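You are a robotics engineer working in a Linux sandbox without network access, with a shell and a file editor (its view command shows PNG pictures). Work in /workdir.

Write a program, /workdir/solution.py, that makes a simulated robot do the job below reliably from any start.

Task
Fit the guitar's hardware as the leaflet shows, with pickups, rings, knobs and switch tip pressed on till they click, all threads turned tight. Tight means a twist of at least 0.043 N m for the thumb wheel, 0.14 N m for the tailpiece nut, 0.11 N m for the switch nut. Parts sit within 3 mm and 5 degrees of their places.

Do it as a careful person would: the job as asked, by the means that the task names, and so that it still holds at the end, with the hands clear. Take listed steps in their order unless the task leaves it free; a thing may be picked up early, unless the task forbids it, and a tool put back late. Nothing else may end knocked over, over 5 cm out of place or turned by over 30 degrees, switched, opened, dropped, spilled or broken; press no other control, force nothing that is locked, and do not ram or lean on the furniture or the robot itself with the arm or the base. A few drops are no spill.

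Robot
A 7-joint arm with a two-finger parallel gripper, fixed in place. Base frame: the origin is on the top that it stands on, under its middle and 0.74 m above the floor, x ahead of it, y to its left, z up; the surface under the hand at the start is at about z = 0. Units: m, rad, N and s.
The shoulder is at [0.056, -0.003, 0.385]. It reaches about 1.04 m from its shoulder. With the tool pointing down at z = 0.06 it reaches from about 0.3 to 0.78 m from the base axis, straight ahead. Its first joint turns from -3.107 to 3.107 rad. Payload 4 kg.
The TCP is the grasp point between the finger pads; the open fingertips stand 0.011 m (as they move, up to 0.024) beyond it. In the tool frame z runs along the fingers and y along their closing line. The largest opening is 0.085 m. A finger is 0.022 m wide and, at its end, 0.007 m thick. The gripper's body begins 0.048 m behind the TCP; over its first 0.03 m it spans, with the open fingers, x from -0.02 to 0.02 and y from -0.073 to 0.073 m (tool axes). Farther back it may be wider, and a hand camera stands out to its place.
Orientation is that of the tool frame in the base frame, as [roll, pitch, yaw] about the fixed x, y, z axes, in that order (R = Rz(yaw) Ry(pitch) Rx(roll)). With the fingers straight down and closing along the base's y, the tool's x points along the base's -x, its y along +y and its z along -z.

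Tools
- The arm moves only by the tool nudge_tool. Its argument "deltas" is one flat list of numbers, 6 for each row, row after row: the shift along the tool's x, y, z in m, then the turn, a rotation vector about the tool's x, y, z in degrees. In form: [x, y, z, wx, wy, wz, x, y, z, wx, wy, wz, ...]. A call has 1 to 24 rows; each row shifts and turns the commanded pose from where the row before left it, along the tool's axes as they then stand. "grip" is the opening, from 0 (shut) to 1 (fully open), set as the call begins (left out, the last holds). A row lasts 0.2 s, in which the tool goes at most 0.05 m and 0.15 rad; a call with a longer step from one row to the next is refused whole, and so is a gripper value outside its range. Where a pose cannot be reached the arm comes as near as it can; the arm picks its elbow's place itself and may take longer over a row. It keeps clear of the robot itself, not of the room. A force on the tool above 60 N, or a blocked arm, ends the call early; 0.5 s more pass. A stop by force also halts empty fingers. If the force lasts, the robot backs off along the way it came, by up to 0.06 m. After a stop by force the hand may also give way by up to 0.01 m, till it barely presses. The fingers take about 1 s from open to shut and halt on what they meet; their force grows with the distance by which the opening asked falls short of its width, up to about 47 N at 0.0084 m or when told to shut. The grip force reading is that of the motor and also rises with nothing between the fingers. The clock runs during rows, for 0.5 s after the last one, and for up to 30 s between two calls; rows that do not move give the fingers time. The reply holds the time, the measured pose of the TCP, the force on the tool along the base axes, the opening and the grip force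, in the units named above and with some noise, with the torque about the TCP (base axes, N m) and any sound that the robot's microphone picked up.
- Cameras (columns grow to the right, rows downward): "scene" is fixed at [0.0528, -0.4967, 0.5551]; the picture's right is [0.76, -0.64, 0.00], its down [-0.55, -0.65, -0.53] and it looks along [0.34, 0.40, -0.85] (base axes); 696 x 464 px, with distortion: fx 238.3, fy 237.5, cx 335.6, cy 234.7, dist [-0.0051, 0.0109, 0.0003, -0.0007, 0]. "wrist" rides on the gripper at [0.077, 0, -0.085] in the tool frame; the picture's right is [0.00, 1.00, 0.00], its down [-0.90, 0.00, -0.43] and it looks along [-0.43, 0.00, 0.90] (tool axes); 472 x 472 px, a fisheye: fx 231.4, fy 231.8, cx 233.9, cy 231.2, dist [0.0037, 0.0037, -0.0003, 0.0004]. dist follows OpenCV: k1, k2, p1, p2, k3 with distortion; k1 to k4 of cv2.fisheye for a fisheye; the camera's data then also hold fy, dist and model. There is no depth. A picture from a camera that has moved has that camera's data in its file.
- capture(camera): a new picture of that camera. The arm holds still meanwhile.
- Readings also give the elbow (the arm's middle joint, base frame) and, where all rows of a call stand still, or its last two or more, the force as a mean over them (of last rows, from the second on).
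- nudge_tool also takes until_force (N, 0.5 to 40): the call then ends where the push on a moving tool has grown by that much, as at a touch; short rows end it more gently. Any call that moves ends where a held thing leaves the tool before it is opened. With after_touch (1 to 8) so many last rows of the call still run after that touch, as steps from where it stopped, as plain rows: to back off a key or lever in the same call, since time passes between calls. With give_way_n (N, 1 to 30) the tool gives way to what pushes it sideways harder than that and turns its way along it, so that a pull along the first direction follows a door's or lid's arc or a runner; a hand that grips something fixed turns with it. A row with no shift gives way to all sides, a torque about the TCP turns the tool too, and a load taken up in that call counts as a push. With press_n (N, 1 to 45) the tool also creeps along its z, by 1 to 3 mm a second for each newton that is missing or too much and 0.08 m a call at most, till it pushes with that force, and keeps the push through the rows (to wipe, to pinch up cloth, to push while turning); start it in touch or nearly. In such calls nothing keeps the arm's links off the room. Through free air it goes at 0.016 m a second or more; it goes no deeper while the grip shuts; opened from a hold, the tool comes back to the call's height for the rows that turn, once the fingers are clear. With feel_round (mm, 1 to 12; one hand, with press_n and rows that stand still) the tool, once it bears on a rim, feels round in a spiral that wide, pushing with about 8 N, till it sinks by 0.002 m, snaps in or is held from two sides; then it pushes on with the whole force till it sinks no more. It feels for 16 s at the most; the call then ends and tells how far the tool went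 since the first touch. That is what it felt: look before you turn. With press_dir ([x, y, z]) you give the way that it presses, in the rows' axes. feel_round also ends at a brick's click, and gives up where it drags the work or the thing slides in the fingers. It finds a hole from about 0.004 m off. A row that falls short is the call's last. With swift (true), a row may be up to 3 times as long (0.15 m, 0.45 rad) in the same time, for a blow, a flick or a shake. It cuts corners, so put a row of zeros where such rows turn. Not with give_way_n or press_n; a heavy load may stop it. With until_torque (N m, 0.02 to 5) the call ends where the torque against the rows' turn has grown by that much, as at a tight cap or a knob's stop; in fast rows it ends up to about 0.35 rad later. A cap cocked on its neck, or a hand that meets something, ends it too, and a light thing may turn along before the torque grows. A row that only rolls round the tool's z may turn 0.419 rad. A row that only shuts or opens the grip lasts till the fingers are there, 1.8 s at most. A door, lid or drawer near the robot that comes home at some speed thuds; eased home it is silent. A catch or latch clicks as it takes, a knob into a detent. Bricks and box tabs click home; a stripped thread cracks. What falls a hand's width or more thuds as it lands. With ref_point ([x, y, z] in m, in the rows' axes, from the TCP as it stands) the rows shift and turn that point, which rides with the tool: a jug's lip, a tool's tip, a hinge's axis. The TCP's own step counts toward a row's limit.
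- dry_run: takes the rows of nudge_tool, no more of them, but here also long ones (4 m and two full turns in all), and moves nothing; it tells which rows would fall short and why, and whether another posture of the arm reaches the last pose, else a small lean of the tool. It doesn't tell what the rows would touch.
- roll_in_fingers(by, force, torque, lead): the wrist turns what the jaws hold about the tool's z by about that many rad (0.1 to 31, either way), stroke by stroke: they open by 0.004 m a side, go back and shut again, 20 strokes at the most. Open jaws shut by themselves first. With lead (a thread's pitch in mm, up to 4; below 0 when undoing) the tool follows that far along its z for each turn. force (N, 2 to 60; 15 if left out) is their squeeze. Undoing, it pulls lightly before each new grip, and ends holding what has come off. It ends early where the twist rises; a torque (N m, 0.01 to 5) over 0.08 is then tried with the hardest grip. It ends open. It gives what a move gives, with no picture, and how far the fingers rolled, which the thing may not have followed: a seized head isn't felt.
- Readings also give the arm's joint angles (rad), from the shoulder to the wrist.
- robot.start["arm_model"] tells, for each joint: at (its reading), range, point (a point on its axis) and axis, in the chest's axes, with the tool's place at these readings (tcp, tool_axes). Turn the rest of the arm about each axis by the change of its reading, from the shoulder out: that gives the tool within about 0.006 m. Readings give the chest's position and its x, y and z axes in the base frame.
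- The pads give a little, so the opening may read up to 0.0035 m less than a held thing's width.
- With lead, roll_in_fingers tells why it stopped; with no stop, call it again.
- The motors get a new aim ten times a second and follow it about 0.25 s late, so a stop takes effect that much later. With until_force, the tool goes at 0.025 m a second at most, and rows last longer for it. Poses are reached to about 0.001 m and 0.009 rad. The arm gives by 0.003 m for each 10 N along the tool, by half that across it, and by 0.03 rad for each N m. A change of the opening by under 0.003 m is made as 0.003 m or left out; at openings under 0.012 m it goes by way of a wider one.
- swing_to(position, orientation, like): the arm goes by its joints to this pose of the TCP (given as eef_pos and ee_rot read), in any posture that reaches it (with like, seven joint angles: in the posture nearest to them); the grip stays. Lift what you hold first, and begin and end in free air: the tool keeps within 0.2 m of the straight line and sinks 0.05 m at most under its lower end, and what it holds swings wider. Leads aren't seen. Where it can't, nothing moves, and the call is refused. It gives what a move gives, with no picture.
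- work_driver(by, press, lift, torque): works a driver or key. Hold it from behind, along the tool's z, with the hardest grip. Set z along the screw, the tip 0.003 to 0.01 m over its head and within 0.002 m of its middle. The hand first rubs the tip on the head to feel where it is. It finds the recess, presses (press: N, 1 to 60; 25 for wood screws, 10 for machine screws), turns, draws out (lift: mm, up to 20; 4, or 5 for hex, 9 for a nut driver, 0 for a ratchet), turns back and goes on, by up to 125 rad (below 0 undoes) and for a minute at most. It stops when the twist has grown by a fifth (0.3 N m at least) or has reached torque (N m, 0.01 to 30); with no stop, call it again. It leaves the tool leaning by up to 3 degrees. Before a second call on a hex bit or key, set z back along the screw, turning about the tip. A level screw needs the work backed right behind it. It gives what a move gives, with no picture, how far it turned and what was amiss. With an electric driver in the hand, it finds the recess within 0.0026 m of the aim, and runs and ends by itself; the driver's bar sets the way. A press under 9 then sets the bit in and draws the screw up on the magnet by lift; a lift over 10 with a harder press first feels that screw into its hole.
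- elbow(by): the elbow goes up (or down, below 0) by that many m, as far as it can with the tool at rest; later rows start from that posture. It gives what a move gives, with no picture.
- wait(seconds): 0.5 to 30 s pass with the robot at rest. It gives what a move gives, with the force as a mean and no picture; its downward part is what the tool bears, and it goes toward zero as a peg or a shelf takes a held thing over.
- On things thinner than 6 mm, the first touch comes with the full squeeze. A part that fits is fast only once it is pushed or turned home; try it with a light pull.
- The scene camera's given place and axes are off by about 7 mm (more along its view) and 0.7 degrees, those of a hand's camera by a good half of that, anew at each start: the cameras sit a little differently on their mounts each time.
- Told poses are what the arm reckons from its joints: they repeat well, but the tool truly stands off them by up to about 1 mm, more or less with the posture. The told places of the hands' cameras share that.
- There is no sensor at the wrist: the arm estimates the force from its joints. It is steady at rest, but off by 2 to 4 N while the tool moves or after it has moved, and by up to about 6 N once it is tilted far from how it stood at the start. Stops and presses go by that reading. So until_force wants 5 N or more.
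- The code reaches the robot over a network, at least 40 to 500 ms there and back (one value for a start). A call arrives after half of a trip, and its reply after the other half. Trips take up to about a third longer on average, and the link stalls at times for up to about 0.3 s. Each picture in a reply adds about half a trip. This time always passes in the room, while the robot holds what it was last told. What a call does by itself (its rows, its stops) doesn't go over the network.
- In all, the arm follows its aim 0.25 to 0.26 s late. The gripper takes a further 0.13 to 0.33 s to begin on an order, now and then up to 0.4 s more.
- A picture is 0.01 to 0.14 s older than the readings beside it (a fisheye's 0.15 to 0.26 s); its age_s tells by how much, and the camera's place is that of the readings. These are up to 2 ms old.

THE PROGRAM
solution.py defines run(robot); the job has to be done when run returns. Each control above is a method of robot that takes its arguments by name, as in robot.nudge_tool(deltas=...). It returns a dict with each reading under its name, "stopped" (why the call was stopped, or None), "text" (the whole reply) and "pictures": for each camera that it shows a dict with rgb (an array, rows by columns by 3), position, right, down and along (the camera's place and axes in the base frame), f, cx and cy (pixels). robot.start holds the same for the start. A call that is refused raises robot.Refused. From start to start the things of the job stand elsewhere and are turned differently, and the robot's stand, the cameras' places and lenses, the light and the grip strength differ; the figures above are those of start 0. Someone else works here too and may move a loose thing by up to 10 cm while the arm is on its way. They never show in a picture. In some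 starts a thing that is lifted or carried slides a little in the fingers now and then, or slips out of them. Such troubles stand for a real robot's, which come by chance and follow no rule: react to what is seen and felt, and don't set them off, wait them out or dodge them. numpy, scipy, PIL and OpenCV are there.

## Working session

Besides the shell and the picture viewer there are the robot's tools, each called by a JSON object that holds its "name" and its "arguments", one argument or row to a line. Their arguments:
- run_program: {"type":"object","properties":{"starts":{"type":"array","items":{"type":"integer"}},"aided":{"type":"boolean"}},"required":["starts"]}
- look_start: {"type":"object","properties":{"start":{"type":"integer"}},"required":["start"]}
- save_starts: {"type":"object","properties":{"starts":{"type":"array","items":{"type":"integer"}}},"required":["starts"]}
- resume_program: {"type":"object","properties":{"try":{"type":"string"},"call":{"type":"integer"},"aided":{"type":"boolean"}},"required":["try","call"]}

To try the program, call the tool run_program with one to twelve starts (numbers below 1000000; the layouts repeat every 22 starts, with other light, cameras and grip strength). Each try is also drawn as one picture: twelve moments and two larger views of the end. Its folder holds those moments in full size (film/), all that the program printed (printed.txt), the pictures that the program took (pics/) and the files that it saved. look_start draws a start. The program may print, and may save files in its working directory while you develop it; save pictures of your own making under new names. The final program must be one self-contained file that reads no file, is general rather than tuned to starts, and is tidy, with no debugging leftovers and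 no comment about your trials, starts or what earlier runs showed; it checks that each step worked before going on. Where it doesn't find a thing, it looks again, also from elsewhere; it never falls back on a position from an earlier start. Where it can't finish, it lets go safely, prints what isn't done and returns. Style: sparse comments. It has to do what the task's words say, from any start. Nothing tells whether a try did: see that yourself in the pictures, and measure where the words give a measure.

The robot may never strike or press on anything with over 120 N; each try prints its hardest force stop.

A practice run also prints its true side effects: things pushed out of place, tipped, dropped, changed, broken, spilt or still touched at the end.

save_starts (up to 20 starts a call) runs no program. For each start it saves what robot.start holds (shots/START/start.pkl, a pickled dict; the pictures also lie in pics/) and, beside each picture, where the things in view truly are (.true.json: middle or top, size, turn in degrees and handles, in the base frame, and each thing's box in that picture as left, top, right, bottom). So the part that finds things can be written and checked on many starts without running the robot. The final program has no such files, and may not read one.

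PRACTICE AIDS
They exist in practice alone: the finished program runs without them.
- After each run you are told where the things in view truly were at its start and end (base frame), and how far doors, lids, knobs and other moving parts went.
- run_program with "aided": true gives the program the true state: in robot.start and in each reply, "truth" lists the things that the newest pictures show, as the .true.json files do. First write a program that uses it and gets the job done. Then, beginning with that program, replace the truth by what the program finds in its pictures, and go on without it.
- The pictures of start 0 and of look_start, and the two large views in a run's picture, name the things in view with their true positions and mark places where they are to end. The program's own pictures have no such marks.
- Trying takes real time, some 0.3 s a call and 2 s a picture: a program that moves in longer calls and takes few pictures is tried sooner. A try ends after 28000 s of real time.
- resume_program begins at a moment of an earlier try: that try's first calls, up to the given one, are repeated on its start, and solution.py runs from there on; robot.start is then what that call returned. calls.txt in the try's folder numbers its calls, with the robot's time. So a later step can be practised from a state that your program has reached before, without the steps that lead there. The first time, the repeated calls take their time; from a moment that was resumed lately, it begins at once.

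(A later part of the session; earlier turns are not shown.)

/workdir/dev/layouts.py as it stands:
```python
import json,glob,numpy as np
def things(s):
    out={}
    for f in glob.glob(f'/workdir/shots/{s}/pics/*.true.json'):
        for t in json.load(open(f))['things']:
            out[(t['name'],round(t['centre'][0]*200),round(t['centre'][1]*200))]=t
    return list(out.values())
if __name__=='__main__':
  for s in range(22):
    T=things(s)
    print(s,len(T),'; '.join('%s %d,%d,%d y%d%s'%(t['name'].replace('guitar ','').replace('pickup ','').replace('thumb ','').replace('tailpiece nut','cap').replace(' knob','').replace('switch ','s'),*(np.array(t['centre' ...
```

```bash
cd /workdir && cat dev/build.py dev/reg_plan.py dev/fuzz.py dev/t_log.py dev/t_drop.py | head -330; head -5 runs/044_start44/calls.txt; ls runs/044_start44 | head -30
```

```text
import sys,glob
src='\n\n'.join(open(f).read().rstrip('\n')+'\n' for f in sorted(glob.glob('/workdir/src/*.py')))
for t in sys.argv[1:]: src+='\n\n'+open('/workdir/dev/'+t).read()
open('/workdir/solution.py','w').write(src)
open('/workdir/dev/sol.py','w').write('\n\n'.join(open(f).read().rstrip('\n')+'\n' for f in sorted(glob.glob('/workdir/src/*.py'))))
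"""planning-only regression over the layouts"""
import sys,time; sys.path.insert(0,'/workdir/dev')
from rv import *
from layouts import things
import sol
ref=fitter('026_start2',0).room
class R: 
    class Refused(Exception): pass
class Fake(Fitter):
    def __init__(s,n):
        r=R(); r.start=pickle.load(open(f'/workdir/shots/{n}/start.pkl','rb')); super().__init__(r); s.out=[]
        T=things(n); room=s.room
        plate=[t for t in T if t['name']=='switch plate'][0]
        yaw=PI/4 if n==20 else 0.
        pose=vec(412,20,yaw) if n==20 else vec(303,round((plate['centre'][1]*1000+256-21)/50)*50+21,0)
        room.guitar=Guitar(pose); room.frame=pose
        room.walls=[prism(room.place(0,AREA[1][0]-530),pose[2],(3000,1000),2000)]
        room.stand_ups=[(*placed(pose,unplaced(ref.frame,vec(a[0],a[1],0)))[:2],a[2]+yaw,*a[3:]) for a in ref.stand_ups]
        room.rail=Part(RAIL,room.place(-135,-231,4),spin(yaw)); k=0
        for t in T:
            if t['name'] not in NAMES: continue
            p=true_part(t)
            if t['tilt']>5:
                off=unplaced(pose,p.centre); side=bearing(vec(off[0]+135,wrap(off[1]+206,50),0))+yaw
                p.axes=rotation(np.radians(t['tilt'])*heading(side+PI/2)) if p.kind is not TIP else spin(np.radians(t['yaw']))@rotation([0,PI/2,0])
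            if p.kind is SILVER_PICKUP:
                if k: p.kind=BLACK_PICKUP
                k+=1
            room.loose.append(p)
    def go(s,tcp,axes):
        s.tcp,s.axes=np.array(tcp),axes; s.aim=s.tcp,axes; q=s.chain.posture(tcp,axes)
        if q is not None: s.joints=q
    def move(s,tcp,axes=None,**k): s.go(tcp,s.aim[1] if axes is None else axes); return True
    def swing(s,tcp,axes,j): s.go(tcp,axes)
    def settle(s,tcp,axes): s.go(tcp,axes)
    def lift(s,h): s.go(s.tcp+h*UP,s.axes)
    def grip(s,w): s.opening=max(w,s.want or 0); s.squeeze=30
    want=None
    def look(s): 
        v=R(); v.place=s.tcp+s.axes@CAMERA; return v
    def register(s): pass
    def check_guitar(s,job): assert s.look_from(s.room.guitar.place(45,90,300),s.room.guitar.place(45,90))
    def survey(s,*a): raise Impasse('survey')
    def inspect(s,g):
        s.grip(85); V=s.look_round(g.centre,3,(175,215,270),(0.33,0.55,0.8))
        n=sum(not hidden(s.room.screens(),v.place,g.centre[None])[0] for v in V)
        if n<3: s.out.append('views%d/%d'%(n,len(V)))
        return g
    def pick(s,part,take):
        sh=np.linalg.norm(take.shift); l=np.degrees(attitude(take.pose[1])[1])
        if sh or abs(l)>27 or apart(take.pose[0]+take.pose[1][:,2]*20,part.centre)>18 or take.grasp.width!=part.kind.size[0]: s.out.append('pick(l%.0f sh%.0f w%.0f)'%(l,sh,take.grasp.width))
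        g=s.grip; s.grip=lambda w: setattr(s,'opening',max(w,take.grasp.width)); s.squeeze=30
        try: super().pick(part,take)
        finally: del s.grip
    def put_down(s,job=None): super().put_down(job); s.out.append('down(%.0f%s)'%(np.degrees(s.room.loose[-1].tilt),' tilt%.0f'%np.degrees(math.asin(s.axes[2,1])) if abs(s.axes[2,1])>.1 else ''))
    def push_neck(s,turn):
        if abs(s.room.guitar.pose[2]+turn-s.room.frame[2])>.02: s.out.append('turn%.0f'%np.degrees(s.room.guitar.pose[2]+turn-s.room.frame[2]))
        super().push_neck(turn)
    def fasten(s,job):
        s.touch(job,job.kind.catch); s.lift(20)
        if job.kind.thread:
            s.reach_nut(job,(1.05,0,-1.05),(0,.18,.27,.36)); s.lift(30)
            for yaw in (0,.5,-.4,.9,.25,-.8): s.reach_nut(job,(yaw,yaw-.5),(0,.04,.1,.18,.27,.36)); s.lift(30)
if __name__=='__main__':
  for n in map(int,sys.argv[1:]):
    t=time.time(); f=Fake(n); res=[]
    for job in JOBS:
        f.out=[]
        if any(p.kind is job.kind for p in f.room.loose):
            try: f.fit(job); f.turn_guitar()
            except Trouble as e: f.out.append('FAIL '+str(e)); f.held=f.load=f.placed=None; f.lift(60)
        if job not in f.room.fitted: f.room.fitted.append(job)
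        if f.out: res.append(job.kind.name+': '+' '.join(f.out))
    print(n,'%.0fs'%(time.time()-t),' | '.join(res),flush=True)
"""planning-only: a part lands somewhere along its way; can it be fetched?  python fuzz.py SEED N"""
import sys; sys.path.insert(0,'/workdir/dev')
from reg_plan import *
class F2(Fake):
    def send(s,rows,**k): pass
    def lower(s,z,step=2):
        s.go(at_height(s.tcp,z+4*s.dragging),s.axes); return not s.dragging
    dragging=0
    def drag(s,part):
        s.dragging=1; c=part.centre; t=time.time()
        try: r=super().drag(part)
        finally: s.dragging=0
        s.out.append('drag(%s %.0fs)'%(r and (part.centre-c)[:2].round().tolist(),time.time()-t)); return r
def case(seed):
    rng=np.random.default_rng(seed); n=int(rng.integers(22)); f=F2(n); j=int(rng.integers(17)); room=f.room
    for job in JOBS[:j]:
        p=[p for p in room.loose if p.kind is job.kind]
        if p: room.loose.remove(p[0])
        room.fitted.append(job)
    job=JOBS[j]; p=[p for p in room.loose if p.kind is job.kind]
    if not p: return None
    src=p[0].centre
    for q in p: room.loose.remove(q)
    f.others=p[1:]; seat=room.guitar.place(job.x,job.y)
    for _ in range(200):
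        a,b=f.chain.polar(src,pointing(0)),f.chain.polar(seat,pointing(0)); w=min(1,rng.uniform(0,1.2))
        c=f.chain.from_polar(*(a+w*(b-a)))[0]+np.r_[rng.normal(size=2)*30,0]
        ways=resting(job.kind,False) if rng.random()<.6 else resting(job.kind,True)
        ax=spin(rng.uniform(0,7))@ways[rng.integers(len(ways))]; z=room.supports(c)[int(rng.random()<.5)*-1]
        part=Part(job.kind,c,ax,1,True); part.centre=at_height(c,z+part.extent(UP))
        S=room.solids(); top=z+2*part.extent(UP); W=S[(S[:,7]>z+1)&(S[:,6]<top)]
        pts=placed(vec(*part.solid()[:3]),np.vstack([polygon(*2*vec(*part.solid()[3:5]),top)*[k,m,1] for k,m in((1,1),(0,1),(1,0),(0,0),(1,.5))]))
        if gaps(pts,W).min()>0: break
    else: return None
    room.loose.append(part); where=unplaced(room.frame,part.centre).round(); tilt=np.degrees(part.tilt); f.out=[]; t=time.time()
    f.go(at_height(f.chain.shoulder+330*heading(-.3),200),pointing(PI-.3))
    try: f.fetch(job); ok=True
    except Trouble as e: ok=False; f.out.append(str(e))
    return ok,'seed %d layout %d job %d %s %s t%.0f %.0fs %s'%(seed,n,j,job.kind.name,where,tilt,time.time()-t,' '.join(f.out)),f
if __name__=='__main__':
    a,n=map(int,sys.argv[1:3]); res=[]
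    for seed in range(a,a+n):
        r=case(seed)
        if r:
            res.append(r[0])
            if not r[0] or 'drag' in r[1] or r[1].count('down')>2: print('ok  ' if r[0] else 'FAIL',r[1],flush=True)
    print(sum(res),len(res))
import pickle, io, time, traceback
np.set_printoptions(suppress=True, linewidth=200, precision=1)
NAMES={'guitar bridge':BRIDGE,'guitar tailpiece':TAILPIECE,'switch plate':PLATE,'guitar pickup':SILVER_PICKUP,'pickup ring':RING,'thumb wheel':WHEEL,'tailpiece nut':CAP,'volume knob':GOLD_KNOB,'tone knob':BLACK_KNOB,'switch nut':SWITCH_NUT,'switch tip':TIP}
STD = ('time', 'eef_pos', 'ee_rot', 'contact_force', 'torque', 'opening', 'finger_force', 'joint angles', 'elbow', 'joints allow', 'chest', 'mean force')
CONST = list(LOOKS) + JOBS + [Part, Room, Guitar, Chain, Grasp]
STATE = None; FIX = 0; FIRST = 0; LAST = 99; ONLY = None
class Pk(pickle._Pickler):
    def persistent_id(s, o): return next((str(i) for i, c in enumerate(CONST) if c is o), None)
class Upk(pickle.Unpickler):
    def persistent_load(s, i): return CONST[int(i)]
class Spy:
    def __init__(s, robot): s.r = robot; s.start = robot.start; s.Refused = robot.Refused; s.n = 0; s.truth = []; s.trace = open('trace.txt', 'w'); s.pics = []; s.t = 0
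    def __getattr__(s, k):
        def f(**kw):
            s.n += 1
            who = '>'.join({fr.name: 0 for fr in traceback.extract_stack()[:-1] if fr.name not in ('_run_module_as_main', '_run_code', 'call', 'send', 'run', '<module>', 'work', 'insist', 'wrapped', '<genexpr>', 'f', 'fit')})[-60:]
            d = {a: b for a, b in kw.items() if a not in ('deltas', 'like', 'orientation', 'position', 'ref_point', 'press_dir')}
            try: rep = getattr(s.r, k)(**kw)
            except s.Refused as e:
                s.n -= 1; print(s.n, who, k, 'REFUSED', e, np.round(kw.get('position', 0), 3), np.round(kw.get('like', 0), 2).tolist(), file=s.trace, flush=True); raise
            if k == 'capture':
                s.truth = rep.get('truth', []); print(s.n, 'capture', len(s.pics), file=s.trace); s.pics.append(s.n)
            else:
                s.t = rep['time']
                att = np.degrees(attitude(Rotation.from_euler('xyz', rep['ee_rot']).as_matrix()))
                print(s.n, '%.0f' % s.t, who, k[:5], len(kw.get('deltas', ())) // 6, d or '', np.array(rep['eef_pos']) * 1000, att, 'F', np.array(rep['contact_force']), 'w %.1f %.0fN' % (rep['opening'] * 1000, rep['finger_force']),
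                      [l[:110] for l in rep['text'].split('\n') if not l.startswith(STD)] or '', file=s.trace, flush=True)
            return rep
        return f
class Done(Exception): pass
LOG = open('log.txt', 'w'); _print = print
def print(*a, **k):
    if 'file' in k or not str(a[0]).startswith('Trying'): _print(*a, **k)
    if 'file' not in k: _print('>>>', *a, file=LOG, flush=True)
class Dev(Fitter):
    def __init__(s, robot):
        if STATE:
            s.shunned = []; s.__dict__.update(Upk(io.BytesIO(bytes.fromhex(STATE))).load()); s.robot = robot; robot.n = s.n + FIX; s.read(robot.start)
        else: super().__init__(robot)
        s.shots = []
    def say(s, *a): print('[%d %.0fs]' % (s.robot.n, s.robot.t), *a, file=LOG, flush=True)
    def err(s, part):
        T = [t for t in s.robot.truth if t['name'] in NAMES and NAMES[t['name']].size == part.kind.size]
        t = min(T, key=lambda t: apart(np.array(t['centre']) * 1000, part.centre), default=None)
        if t is None or apart(np.array(t['centre']) * 1000, part.centre) > 120: return ''
        return 'err %s dyaw %.0f tilt %s' % (part.centre - np.array(t['centre']) * 1000, 0 if part.kind.round else np.degrees(wrap(bearing(part.axes[:, 0]) - np.radians(t['yaw']), PI)), t['tilt'])
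    def desc(s, p): return '%s %.2f %s t%.0f%s' % (p.kind.name, p.score, unplaced(s.room.frame, p.centre).round(), np.degrees(p.tilt), '*' * int(p.tumbled))
    def look(s):
        v = super().look(); s.shots.append((s.robot.n, v.told, v.focal, v.centre, v.bend, v.opening, s.robot.truth))
        return v
    def dump(s, name):
        s.n = s.robot.n; f = io.BytesIO(); Pk(f).dump({k: v for k, v in s.__dict__.items() if k not in ('robot', 'shots')}); open(name, 'wb').write(f.getvalue())
        pickle.dump(s.shots, open('shots.pkl', 'wb'))
    def calibrate(s):
        super().calibrate(); s.say('guitar', s.room.guitar.pose * [1, 1, 57.3], 'mount', s.mount, 'gains', s.gains * 10)
    def register(s):
        super().register(); s.say('register', (s.room.guitar.pose - s.room.frame) * [1, 1, 57.3])
    def push_neck(s, turn):
        s.say('turn by %.1f' % np.degrees(turn)); super().push_neck(turn)
    def noted(s, what, t, n):
        r = s.room
        s.say('noted', len(s.shots) - n, what, '%.0fs' % (time.process_time() - t), 'rail', bool(r.rail), len(r.stand_ups), len(r.loose), 'lack', [k.name for k in {j.kind for j in JOBS} if sum(p.kind is k for p in r.loose) < sum(j.kind is k and j not in r.fitted for j in JOBS)], 'weak', [s.desc(p) for p in r.loose if p.score < .33])
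    def survey(s, *a):
        t, n = time.process_time(), len(s.shots); super().survey(*a); s.noted('survey', t, n)
    def search(s):
        t, n, p = time.process_time(), len(s.shots), s.astray; s.dump('search%04d.pkl' % s.robot.n); super().search(); s.noted('search ' + s.desc(p), t, n)
    def inspect(s, guess):
        p = super().inspect(guess); s.say('inspect', s.desc(guess), '->', p and s.desc(p), p and s.err(p)); return p
    def pick(s, part, take):
        s.say('pick', np.degrees(attitude(take.pose[1])), 'w %.0f %.0f' % (take.grasp.width, take.opening), take.shift if take.shift.any() else ''); super().pick(part, take)
    def put_down(s, job=None):
        super().put_down(job); s.say('put down', s.desc(s.room.loose[-1]), np.degrees(attitude(s.axes)))
    def drag(s, part):
        a = s.desc(part); r = super().drag(part); s.say('drag', a, r, s.desc(part), np.degrees(attitude(s.axes))); return r
    def put_on(s, job):
        super().put_on(job); s.say('put on', np.degrees(attitude(s.axes)))
    def touch(s, job, height):
        h = super().touch(job, height); s.say('touch', h and round(h, 1), 'home', job.kind.home, np.degrees(attitude(s.axes)), 'clicked' if s.clicked else ''); return h
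    def call(s, name, *a, **k):
        super().call(name, *a, **k)
        if name == 'roll_in_fingers': s.say('roll', 'twist' in s.text)
    def fit(s, job):
        i = JOBS.index(job)
        if i > LAST: raise Done
        if not os.path.exists('state%02d.pkl' % i): s.dump('state%02d.pkl' % i); s.say('JOB', i, job.kind.name)
        super().fit(job)
    def work(s):
        if not STATE:
            s.insist(s.calibrate); s.insist(s.survey)
        for i, job in enumerate(JOBS):
            if job not in s.room.fitted and (ONLY is None or i in ONLY):
                s.insist(s.fit, job)
import os, resource
def run(robot):
    f = Dev(Spy(robot))
    try:
        for step in (f.work, lambda: f.insist(f.withdraw)):
            try: step()
            except Trouble as e: print('Stopped:', e)
            except Done: pass
    except Exception: print(traceback.format_exc()[-1500:])
    f.dump('state99.pkl')
    print('Not done:', [j.kind.name for j in JOBS if j not in f.room.fitted], 'cpu %.0f' % time.process_time(), 'MB', resource.getrusage(0).ru_maxrss // 1000)
P_DROP = 0.6
class Dev(Dev):
    fell = ()
    def truth_of(s, kind):
        return [(unplaced(s.room.frame, np.array(t['centre']) * 1000).round().astype(int).tolist(), t['tilt']) for t in s.robot.truth if NAMES.get(t['name']) and NAMES[t['name']].size == kind.size]
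    def search(s):
        kind = s.astray.kind; known = list(s.room.loose); super().search()
        s.say('   found', [s.desc(p) for p in s.room.loose if p not in known], 'truth', s.truth_of(kind))
    def put_on(s, job):
        rng = np.random.default_rng([JOBS.index(job), int(abs(s.mount[0]) * 1000)])
        _, pose = s.seating(job, s.grasp)
        if job not in s.fell and pose is not None and rng.random() < P_DROP:
            s.fell += (job,); u = rng.random(); tcp, axes = pose; zero = tcp[2] - job.kind.engaged
            s.placed, s.clicked = s.held, False
            grip = min(1, (s.grasp.width + 8) / 85); v = np.zeros(3)
            if u < .08:
                s.move(at_height(s.aim[0], rng.uniform(s.aim[0][2], 125)), step=20); v = 10 * UP
            elif u < .68:
                poses, _ = s.route(at_height(tcp, zero + 42), axes); a, b = s.chain.polar(*poses[0]), s.chain.polar(*poses[-1]); w = rng.uniform(.1, .9)
                mid = s.chain.from_polar(*(a + w * (b - a))); v = s.chain.from_polar(*(a + (w + .05) * (b - a)))[0] - mid[0]
                v *= min(25, np.linalg.norm(v) * 20 * (1 - w) / 3) / np.linalg.norm(v); s.travel(*mid)
            else:
                s.travel(at_height(tcp + [*rng.normal(size=2) * .7, 0], rng.uniform(zero + (30 if job.kind is PLATE else job.kind.catch + 3), 125)), axes)
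            s.say('DROP u %.2f at' % u, unplaced(s.room.frame, s.tcp).round())
            s.send([[*(s.axes.T @ v / 1000), 0, 0, 0]] * 3, grip=grip)
        super().put_on(job)
    def candidates(s, kind, passed):
        s.surveys = 0; return super().candidates(kind, passed)
    def survey(s, *a):
        s.surveys = getattr(s, 'surveys', 0) + 1
        if s.surveys > 2: raise Impasse('dev: one survey only')
        super().survey(*a)
    def work(s):
        if not STATE:
            s.insist(s.calibrate); s.insist(s.survey)
        for i, job in enumerate(JOBS):
            if job not in s.room.fitted and (ONLY is None or i in ONLY):
                try: s.insist(s.fit, job)
                except Impasse as e:
                    print('FAILED', i, job.kind.name, e); s.dump('fail%02d.pkl' % i); s.insist(s.free_hand); s.placed = s.astray = None; s.room.fitted.append(job)
1 3.5 s swing_to
2 7.0 s swing_to
3 8.0 s wait
4 8.1 s capture
5 10.6 s swing_to
calls.txt
fail01.pkl
fail05.pkl
fail14.pkl
film
film.png
log.txt
pics
printed.txt
search0175.pkl
search1638.pkl
search3190.pkl
search3364.pkl
search3725.pkl
search3753.pkl
search3786.pkl
search3970.pkl
search4003.pkl
search4052.pkl
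search4102.pkl
search4179.pkl
search4228.pkl
search4294.pkl
search4328.pkl
search4364.pkl
search4404.pkl
search4434.pkl
search4498.pkl
search4536.pkl
search4573.pkl
```

```bash
cd /workdir && python dev/build.py && (timeout 500 python dev/reg_plan.py 0 1 2 3 4 5 6 7 8 9 10 > tmp/rp_a.txt 2>&1 &  timeout 500 python dev/reg_plan.py 11 12 13 14 15 16 17 18 19 20 21 > tmp/rp_b.txt 2>&1; wait); cat tmp/rp_a.txt tmp/rp_b.txt | cut -c1-400
```

```text
0 34s pickup ring: turn-13 | switch nut: down(0)
1 31s black knob: turn-6
2 26s pickup ring: turn-13
3 28s thumb wheel: down(0) | silver pickup: pick(l15 sh0 w70) down(0) | pickup ring: turn-11
4 22s thumb wheel: down(0)
5 13s black pickup: pick(l37 sh12 w38) down(0)
6 31s thumb wheel: pick(l37 sh0 w19) down(0) | pickup ring: turn13 turn-1 | switch tip: pick(l43 sh0 w12)
7 27s thumb wheel: down(0) | pickup ring: turn11 turn-1
8 24s gold knob: turn8 turn-1 | black knob: turn-8
9 29s pickup ring: turn-9 | switch tip: down(0)
10 31s pickup ring: turn-6 | switch tip: down(0) | black knob: turn8 turn-1
11 31s pickup ring: turn-9 | switch tip: down(0)
12 32s pickup ring: turn11 turn-1 | switch tip: down(90) pick(l-37 sh0 w12)
13 32s pickup ring: turn-6 | black knob: turn-6
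14 25s pickup ring: turn-13 | switch tip: down(0)
15 28s pickup ring: turn-11
16 30s pickup ring: turn-11 | switch tip: pick(l37 sh0 w12) | gold knob: pick(l43 sh0 w25) down(0)
17 28s pickup ring: turn-4
18 31s thumb wheel: down(0) | pickup ring: turn11 turn-1 | switch tip: pick(l32 sh0 w12) down(0) | gold knob: pick(l37 sh0 w25) down(0)
19 26s thumb wheel: down(0) | silver pickup: pick(l15 sh0 w70) down(0) | pickup ring: turn-13 | gold knob: turn-11
20 18s thumb wheel: down(0) | silver pickup: pick(l15 sh0 w70) down(0) | black knob: turn-8
21 23s bridge: down(0) | switch tip: down(0)
```

```bash
cd /workdir && (timeout 560 python dev/fuzz.py 0 110 > tmp/fz_a.txt 2>&1 &  timeout 560 python dev/fuzz.py 1000 110 > tmp/fz_b.txt 2>&1; wait); cat tmp/fz_a.txt tmp/fz_b.txt | cut -c1-260; grep -h "put down" runs/043*/log.txt | cut -c1-120 | head -30
```

```text
FAIL seed 8 layout 15 job 5 bridge [-41. 139.  60.] t90 4s drag([-45.0, 0.0] 0s) pick(l37 sh0 w12) down(90) pick(l-0 sh0 w12) down(90) pick(l-0 sh0 w12) down(90) pick(l-0 sh0 w12) down(90) pick(l-0 sh0 w12) down(90) pick(l-0 sh0 w12) down(90) pick(l-0 sh0 w12)
ok   seed 9 layout 9 job 14 gold knob [-41. -60.  56.] t90 2s drag([-45.0, 0.0] 0s) down(0)
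FAIL seed 37 layout 3 job 11 switch nut [ 20. -93.   7.] t0 12s drag(False 0s) survey
ok   seed 44 layout 14 job 2 tailpiece [212. -75.   6.] t0 19s drag([0.0, -70.0] 2s) pick(l6 sh12 w18)
ok   seed 46 layout 11 job 15 black knob [21. 55. 56.] t90 3s drag([70.0, 0.0] 1s) down(0)
ok   seed 54 layout 6 job 3 tailpiece nut [ -81. -239.   10.] t90 6s drag([11.0, 26.0] 1s) pick(l32 sh0 w20) down(90) pick(l-37 sh0 w20)
ok   seed 77 layout 1 job 13 gold knob [-111. -159.   20.] t90 4s drag([28.0, 0.0] 1s) down(0)
FAIL seed 102 layout 9 job 2 tailpiece [155.  83.  12.] t90 4s pick(l6 sh12 w12) down(90) pick(l-0 sh0 w12) down(90) pick(l-0 sh0 w12) down(90) pick(l-0 sh0 w12) down(90) pick(l-0 sh0 w12) down(90) pick(l-0 sh0 w12) down(90) pick(l-0 sh0 w12) down(90) pick(l-0
98 101
ok   seed 1005 layout 9 job 1 thumb wheel [-54. 145.  53.] t90 2s drag([17.0, -42.0] 0s) down(0)
FAIL seed 1008 layout 7 job 2 tailpiece [ 81. 247.  52.] t90 4s pick(l-0 sh0 w12) down(90) pick(l-0 sh0 w12) down(90) pick(l-0 sh0 w12) down(90) pick(l-0 sh0 w12) down(90) pick(l-0 sh0 w12) down(90) pick(l-0 sh0 w12) down(90) pick(l-0 sh0 w12) down(90) pick(l-
ok   seed 1010 layout 15 job 1 thumb wheel [ -92. -191.   10.] t90 5s drag([11.0, 26.0] 3s) down(0)
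FAIL seed 1017 layout 21 job 15 black knob [-39. -85.  11.] t0 5s drag(False 1s) survey
ok   seed 1028 layout 12 job 13 gold knob [-93. 154.  56.] t90 5s drag([-49.0, -49.0] 0s) pick(l37 sh0 w25) down(90) pick(l-50 sh0 w25)
FAIL seed 1039 layout 11 job 14 gold knob [ 10. -94.  16.] t90 1s views2/3 drag(False 0s) survey
FAIL seed 1040 layout 6 job 14 gold knob [ 10. -96.  11.] t0 9s drag(False 0s) survey
FAIL seed 1053 layout 6 job 14 gold knob [-10. -95.  16.] t90 1s views0/3 drag(False 0s) survey
ok   seed 1064 layout 17 job 4 tailpiece nut [  66. -115.   10.] t0 13s drag([0.0, -45.0] 1s)
ok   seed 1065 layout 20 job 16 black knob [-36. 230.  56.] t90 2s drag([-20.0, 20.0] 0s) down(0)
ok   seed 1070 layout 2 job 3 tailpiece nut [ 68. 199.  53.] t90 2s drag([28.0, 0.0] 1s) down(0)
ok   seed 1089 layout 3 job 1 thumb wheel [ -5. 110.  39.] t90 2s drag([6.0, -15.0] 1s) pick(l32 sh0 w19) down(0)
FAIL seed 1091 layout 13 job 1 thumb wheel [ -39. -155.   10.] t90 6s drag(False 3s) survey
FAIL seed 1092 layout 21 job 0 thumb wheel [  4. -98.   6.] t0 12s drag(False 0s) survey
97 104
[166 344s] put down thumb wheel 1.00 [-170. -410.    3.] t0 [-204.4  -20.2]
[1180 2750s] put down black pickup 1.00 [-50. 490.  13.] t0 [-115.1   14.4]
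[1649 3748s] put down switch tip 1.00 [ 110. -350.    6.] t90 [-173.3  -11.3]
[1745 3962s] put down gold knob 1.00 [  90. -230.    8.] t0 [-223.    42.8]
[291 621s] put down thumb wheel 1.00 [-350. -331.    3.] t0 [73.1 34.1]
[796 1749s] put down silver pickup 1.00 [-50. 490.  13.] t0 [-132.7   37.2]
[157 304s] put down thumb wheel 1.00 [-130. -410.    3.] t0 [48.7 37.3]
[1687 3631s] put down switch tip 1.00 [-287. -490.   10.] t0 [ -1.9 -48.6]
[337 819s] put down thumb wheel 1.00 [-230. -370.    3.] t0 [-268.5   28.4]
[297 624s] put down thumb wheel 1.00 [-350. -251.    3.] t0 [75.9 20.1]
[153 298s] put down thumb wheel 1.00 [-330. -309.    3.] t0 [-203.3  -17. ]
[1149 2616s] put down black pickup 1.00 [130. 450.  13.] t0 [-106.1   14.3]
[894 2073s] put down bridge 1.00 [ 90. 450.   6.] t0 [-131.6    5.8]
[1222 2656s] put down pickup ring 1.00 [ 110. -350.    4.] t0* [-230.3  -11.5]
[1533 3332s] put down switch tip 1.00 [ 112. -386.   10.] t0 [ 69.7 -60. ]
[1571 3418s] put down switch tip 1.00 [ 188. -172.   10.] t0 [-123.8  -48.8]
```

```bash
cd /workdir && cat dev/ed.py tmp/r16.py; python -m pyflakes solution.py 2>&1 | head; awk 'length > 120 {print FILENAME": "FNR": "length}' src/*.py; grep -n "side effect\|guitar" runs/044_start52/printed.txt | head -5
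```

```text
def sub(f,a,b,n=1):
    f='/workdir/'+f; s=open(f).read(); assert s.count(a)>=1,(f,a); open(f,'w').write(s.replace(a,b,n))
def between(f,a,b,new):
    f='/workdir/'+f; s=open(f).read(); i=s.index(a); j=s.index(b,i) if b else len(s); open(f,'w').write(s[:i]+new+s[j:])
import sys; sys.path.insert(0,'dev')
from rv import *
import re
np.set_printoptions(suppress=True,precision=1,linewidth=200)
def case(run,job,lo,hi,loc,yaw=None):
    f=fitter(run,job); V=list(views(run,set(range(lo,hi+1))).values()); p=placed(f.room.frame,vec(*loc))
    T=[t for v in V for t in v.truth if t['name']=='guitar bridge']; t=T[0] if T else None
    found=best_first(find_stray(V,f.room,BRIDGE,[(loc[0]-100,loc[0]+100),(loc[1]-100,loc[1]+100)],True))
    m=measure(found[0],V,f.room)
    print(run,lo,loc,'truth tilt',t and t['tilt'],[('%.2f'%q.score,unplaced(f.room.frame,q.centre).round().tolist(),round(np.degrees(q.tilt))) for q in found[:3]],'->',m and ('%.2f'%m.score,unplaced(f.room.frame,m.centre),round(np.degrees(m.tilt)),m.axes[:,2]),flush=True)
case('044_start54',5,968,987,(180,-178,7)); case('044_start54',5,988,1007,(180,-178,7)); case('044_start54',5,1086,1107,(-312,-331,7))
case('044_start54',5,1172,1193,(-310,-332,7)); case('044_start57',5,2260,2281,(18,137,49)); case('044_start57',5,2282,2299,(18,137,49)); case('044_start60',5,948,967,(177,-95,8)); case('044_start60',5,1369,1389,(177,-95,8))
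python3.13: No module named pyflakes
src/f_room.py: 124: 121
src/g_vision.py: 121: 124
src/g_vision.py: 375: 123
src/h_pilot.py: 104: 121
src/i_scout.py: 75: 122
src/i_scout.py: 83: 125
src/j_fitter.py: 121: 123
src/j_fitter.py: 208: 124
src/j_fitter.py: 300: 121
```

```bash
cd /workdir && cat dev/rv.py dev/fails.py dev/resume.py; ls shots
```

```text
"""views of a logged run: views(run) -> {call: View}, state(run, n)"""
import sys,pickle,glob,json,io; sys.path.insert(0,'/workdir/dev')
from ds import *
import sol
CONST=list(LOOKS)+JOBS+[Part,Room,Guitar,Chain,Grasp]
class Upk(pickle.Unpickler):
    def persistent_load(s,i): return CONST[int(i)]
def folder(run): return glob.glob('/workdir/runs/%s*'%run)[0]
def state(run,n=99): return Upk(open('%s/state%02d.pkl'%(folder(run),n),'rb')).load()
def views(run,calls=None):
    st=state(run); d=folder(run); shots=pickle.load(open(d+'/shots.pkl','rb'))
    files=sorted((f for f in glob.glob(d+'/pics/*_wrist.png') if not f.endswith('/000_wrist.png')),key=lambda f:int(f.split('/')[-1].split('_')[0]))
    files=files[len(files)-len(shots):]; out={}
    for f,(n,told,focal,centre,bend,opening,truth) in zip(files,shots):
        if calls is not None and n not in calls: continue
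        j=json.load(open(f[:-3]+'json')); j['rgb']=cv2.imread(f)[:,:,::-1]
        assert np.abs(np.array(j['position'])*1000-told[0]).max()<.01,(f,n)
        out[n]=View(j,opening,st['mount'],st['gains']); out[n].truth=truth
    return out
def fitter(run,n=99):
    f=Fitter.__new__(Fitter); f.__dict__.update(state(run,n)); return f
import sys,re,glob
d=glob.glob('/workdir/runs/%s'%sys.argv[1])[0]; jobs=[int(x) for x in sys.argv[2].split(',')]; N=int(sys.argv[3]) if len(sys.argv)>3 else 16
seg={};cur=None
for l in open(d+'/log.txt'):
    m=re.search(r'JOB (\d+)',l)
    if m: cur=int(m.group(1))
    l=re.sub(r' \d+s\]',']',l.rstrip()); l=re.sub(r' \d+s rail True 2 \d+','',l); l=re.sub(r'\s+',' ',l).replace("weak []","").replace('Trying again: ','').replace('. ',' ').replace('.]',']')
    l=re.sub(r'weak \[.*\]','',l); l=re.sub(r'inspect .*? -> ','inspect -> ',l); l=re.sub(r'noted 4 search.*','',l)
    if re.fullmatch(r'\[\d+\] *',l) or 'register' in l: continue
    l=re.sub(r'lack \[.*?\]','',l)
    seg.setdefault(cur,[]).append(l[:190])
for j in jobs:
    print('\n'.join(seg[j][:N])); 
    if len(seg[j])>N: print('   ... %d more; last: %s'%(len(seg[j])-N,seg[j][-1]))
"""python dev/resume.py RUN JOB [LAST] [ONLY,..] -> builds solution.py that resumes there"""
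import os,sys,glob,pickle,subprocess,io
run=glob.glob('/workdir/runs/%s*'%sys.argv[1])[0]; job=int(sys.argv[2])
b=open('%s/state%02d.pkl'%(run,job),'rb').read()
class Any:
    def __init__(s,*a,**k): pass
    def __new__(c,*a,**k): return object.__new__(c)
class U(pickle.Unpickler):
    def persistent_load(s,i): return Any
n=U(io.BytesIO(b)).load()['n']
open('/workdir/dev/t_opt.py','w').write('LAST=%s\nONLY=%s\nSTATE=%r\n'%(sys.argv[3] if len(sys.argv)>3 else 99,'[%s]'%sys.argv[4] if len(sys.argv)>4 else None,b.hex()))
subprocess.run(['python','/workdir/dev/build.py','t_log.py','t_opt.py',*os.environ.get('TAILS','').split()])
print('try',run.split('/')[-1],'call',n)
0
1
10
11
12
13
14
15
16
17
18
19
2
20
21
22
23
3
4
44
45
5
6
7
8
9
```

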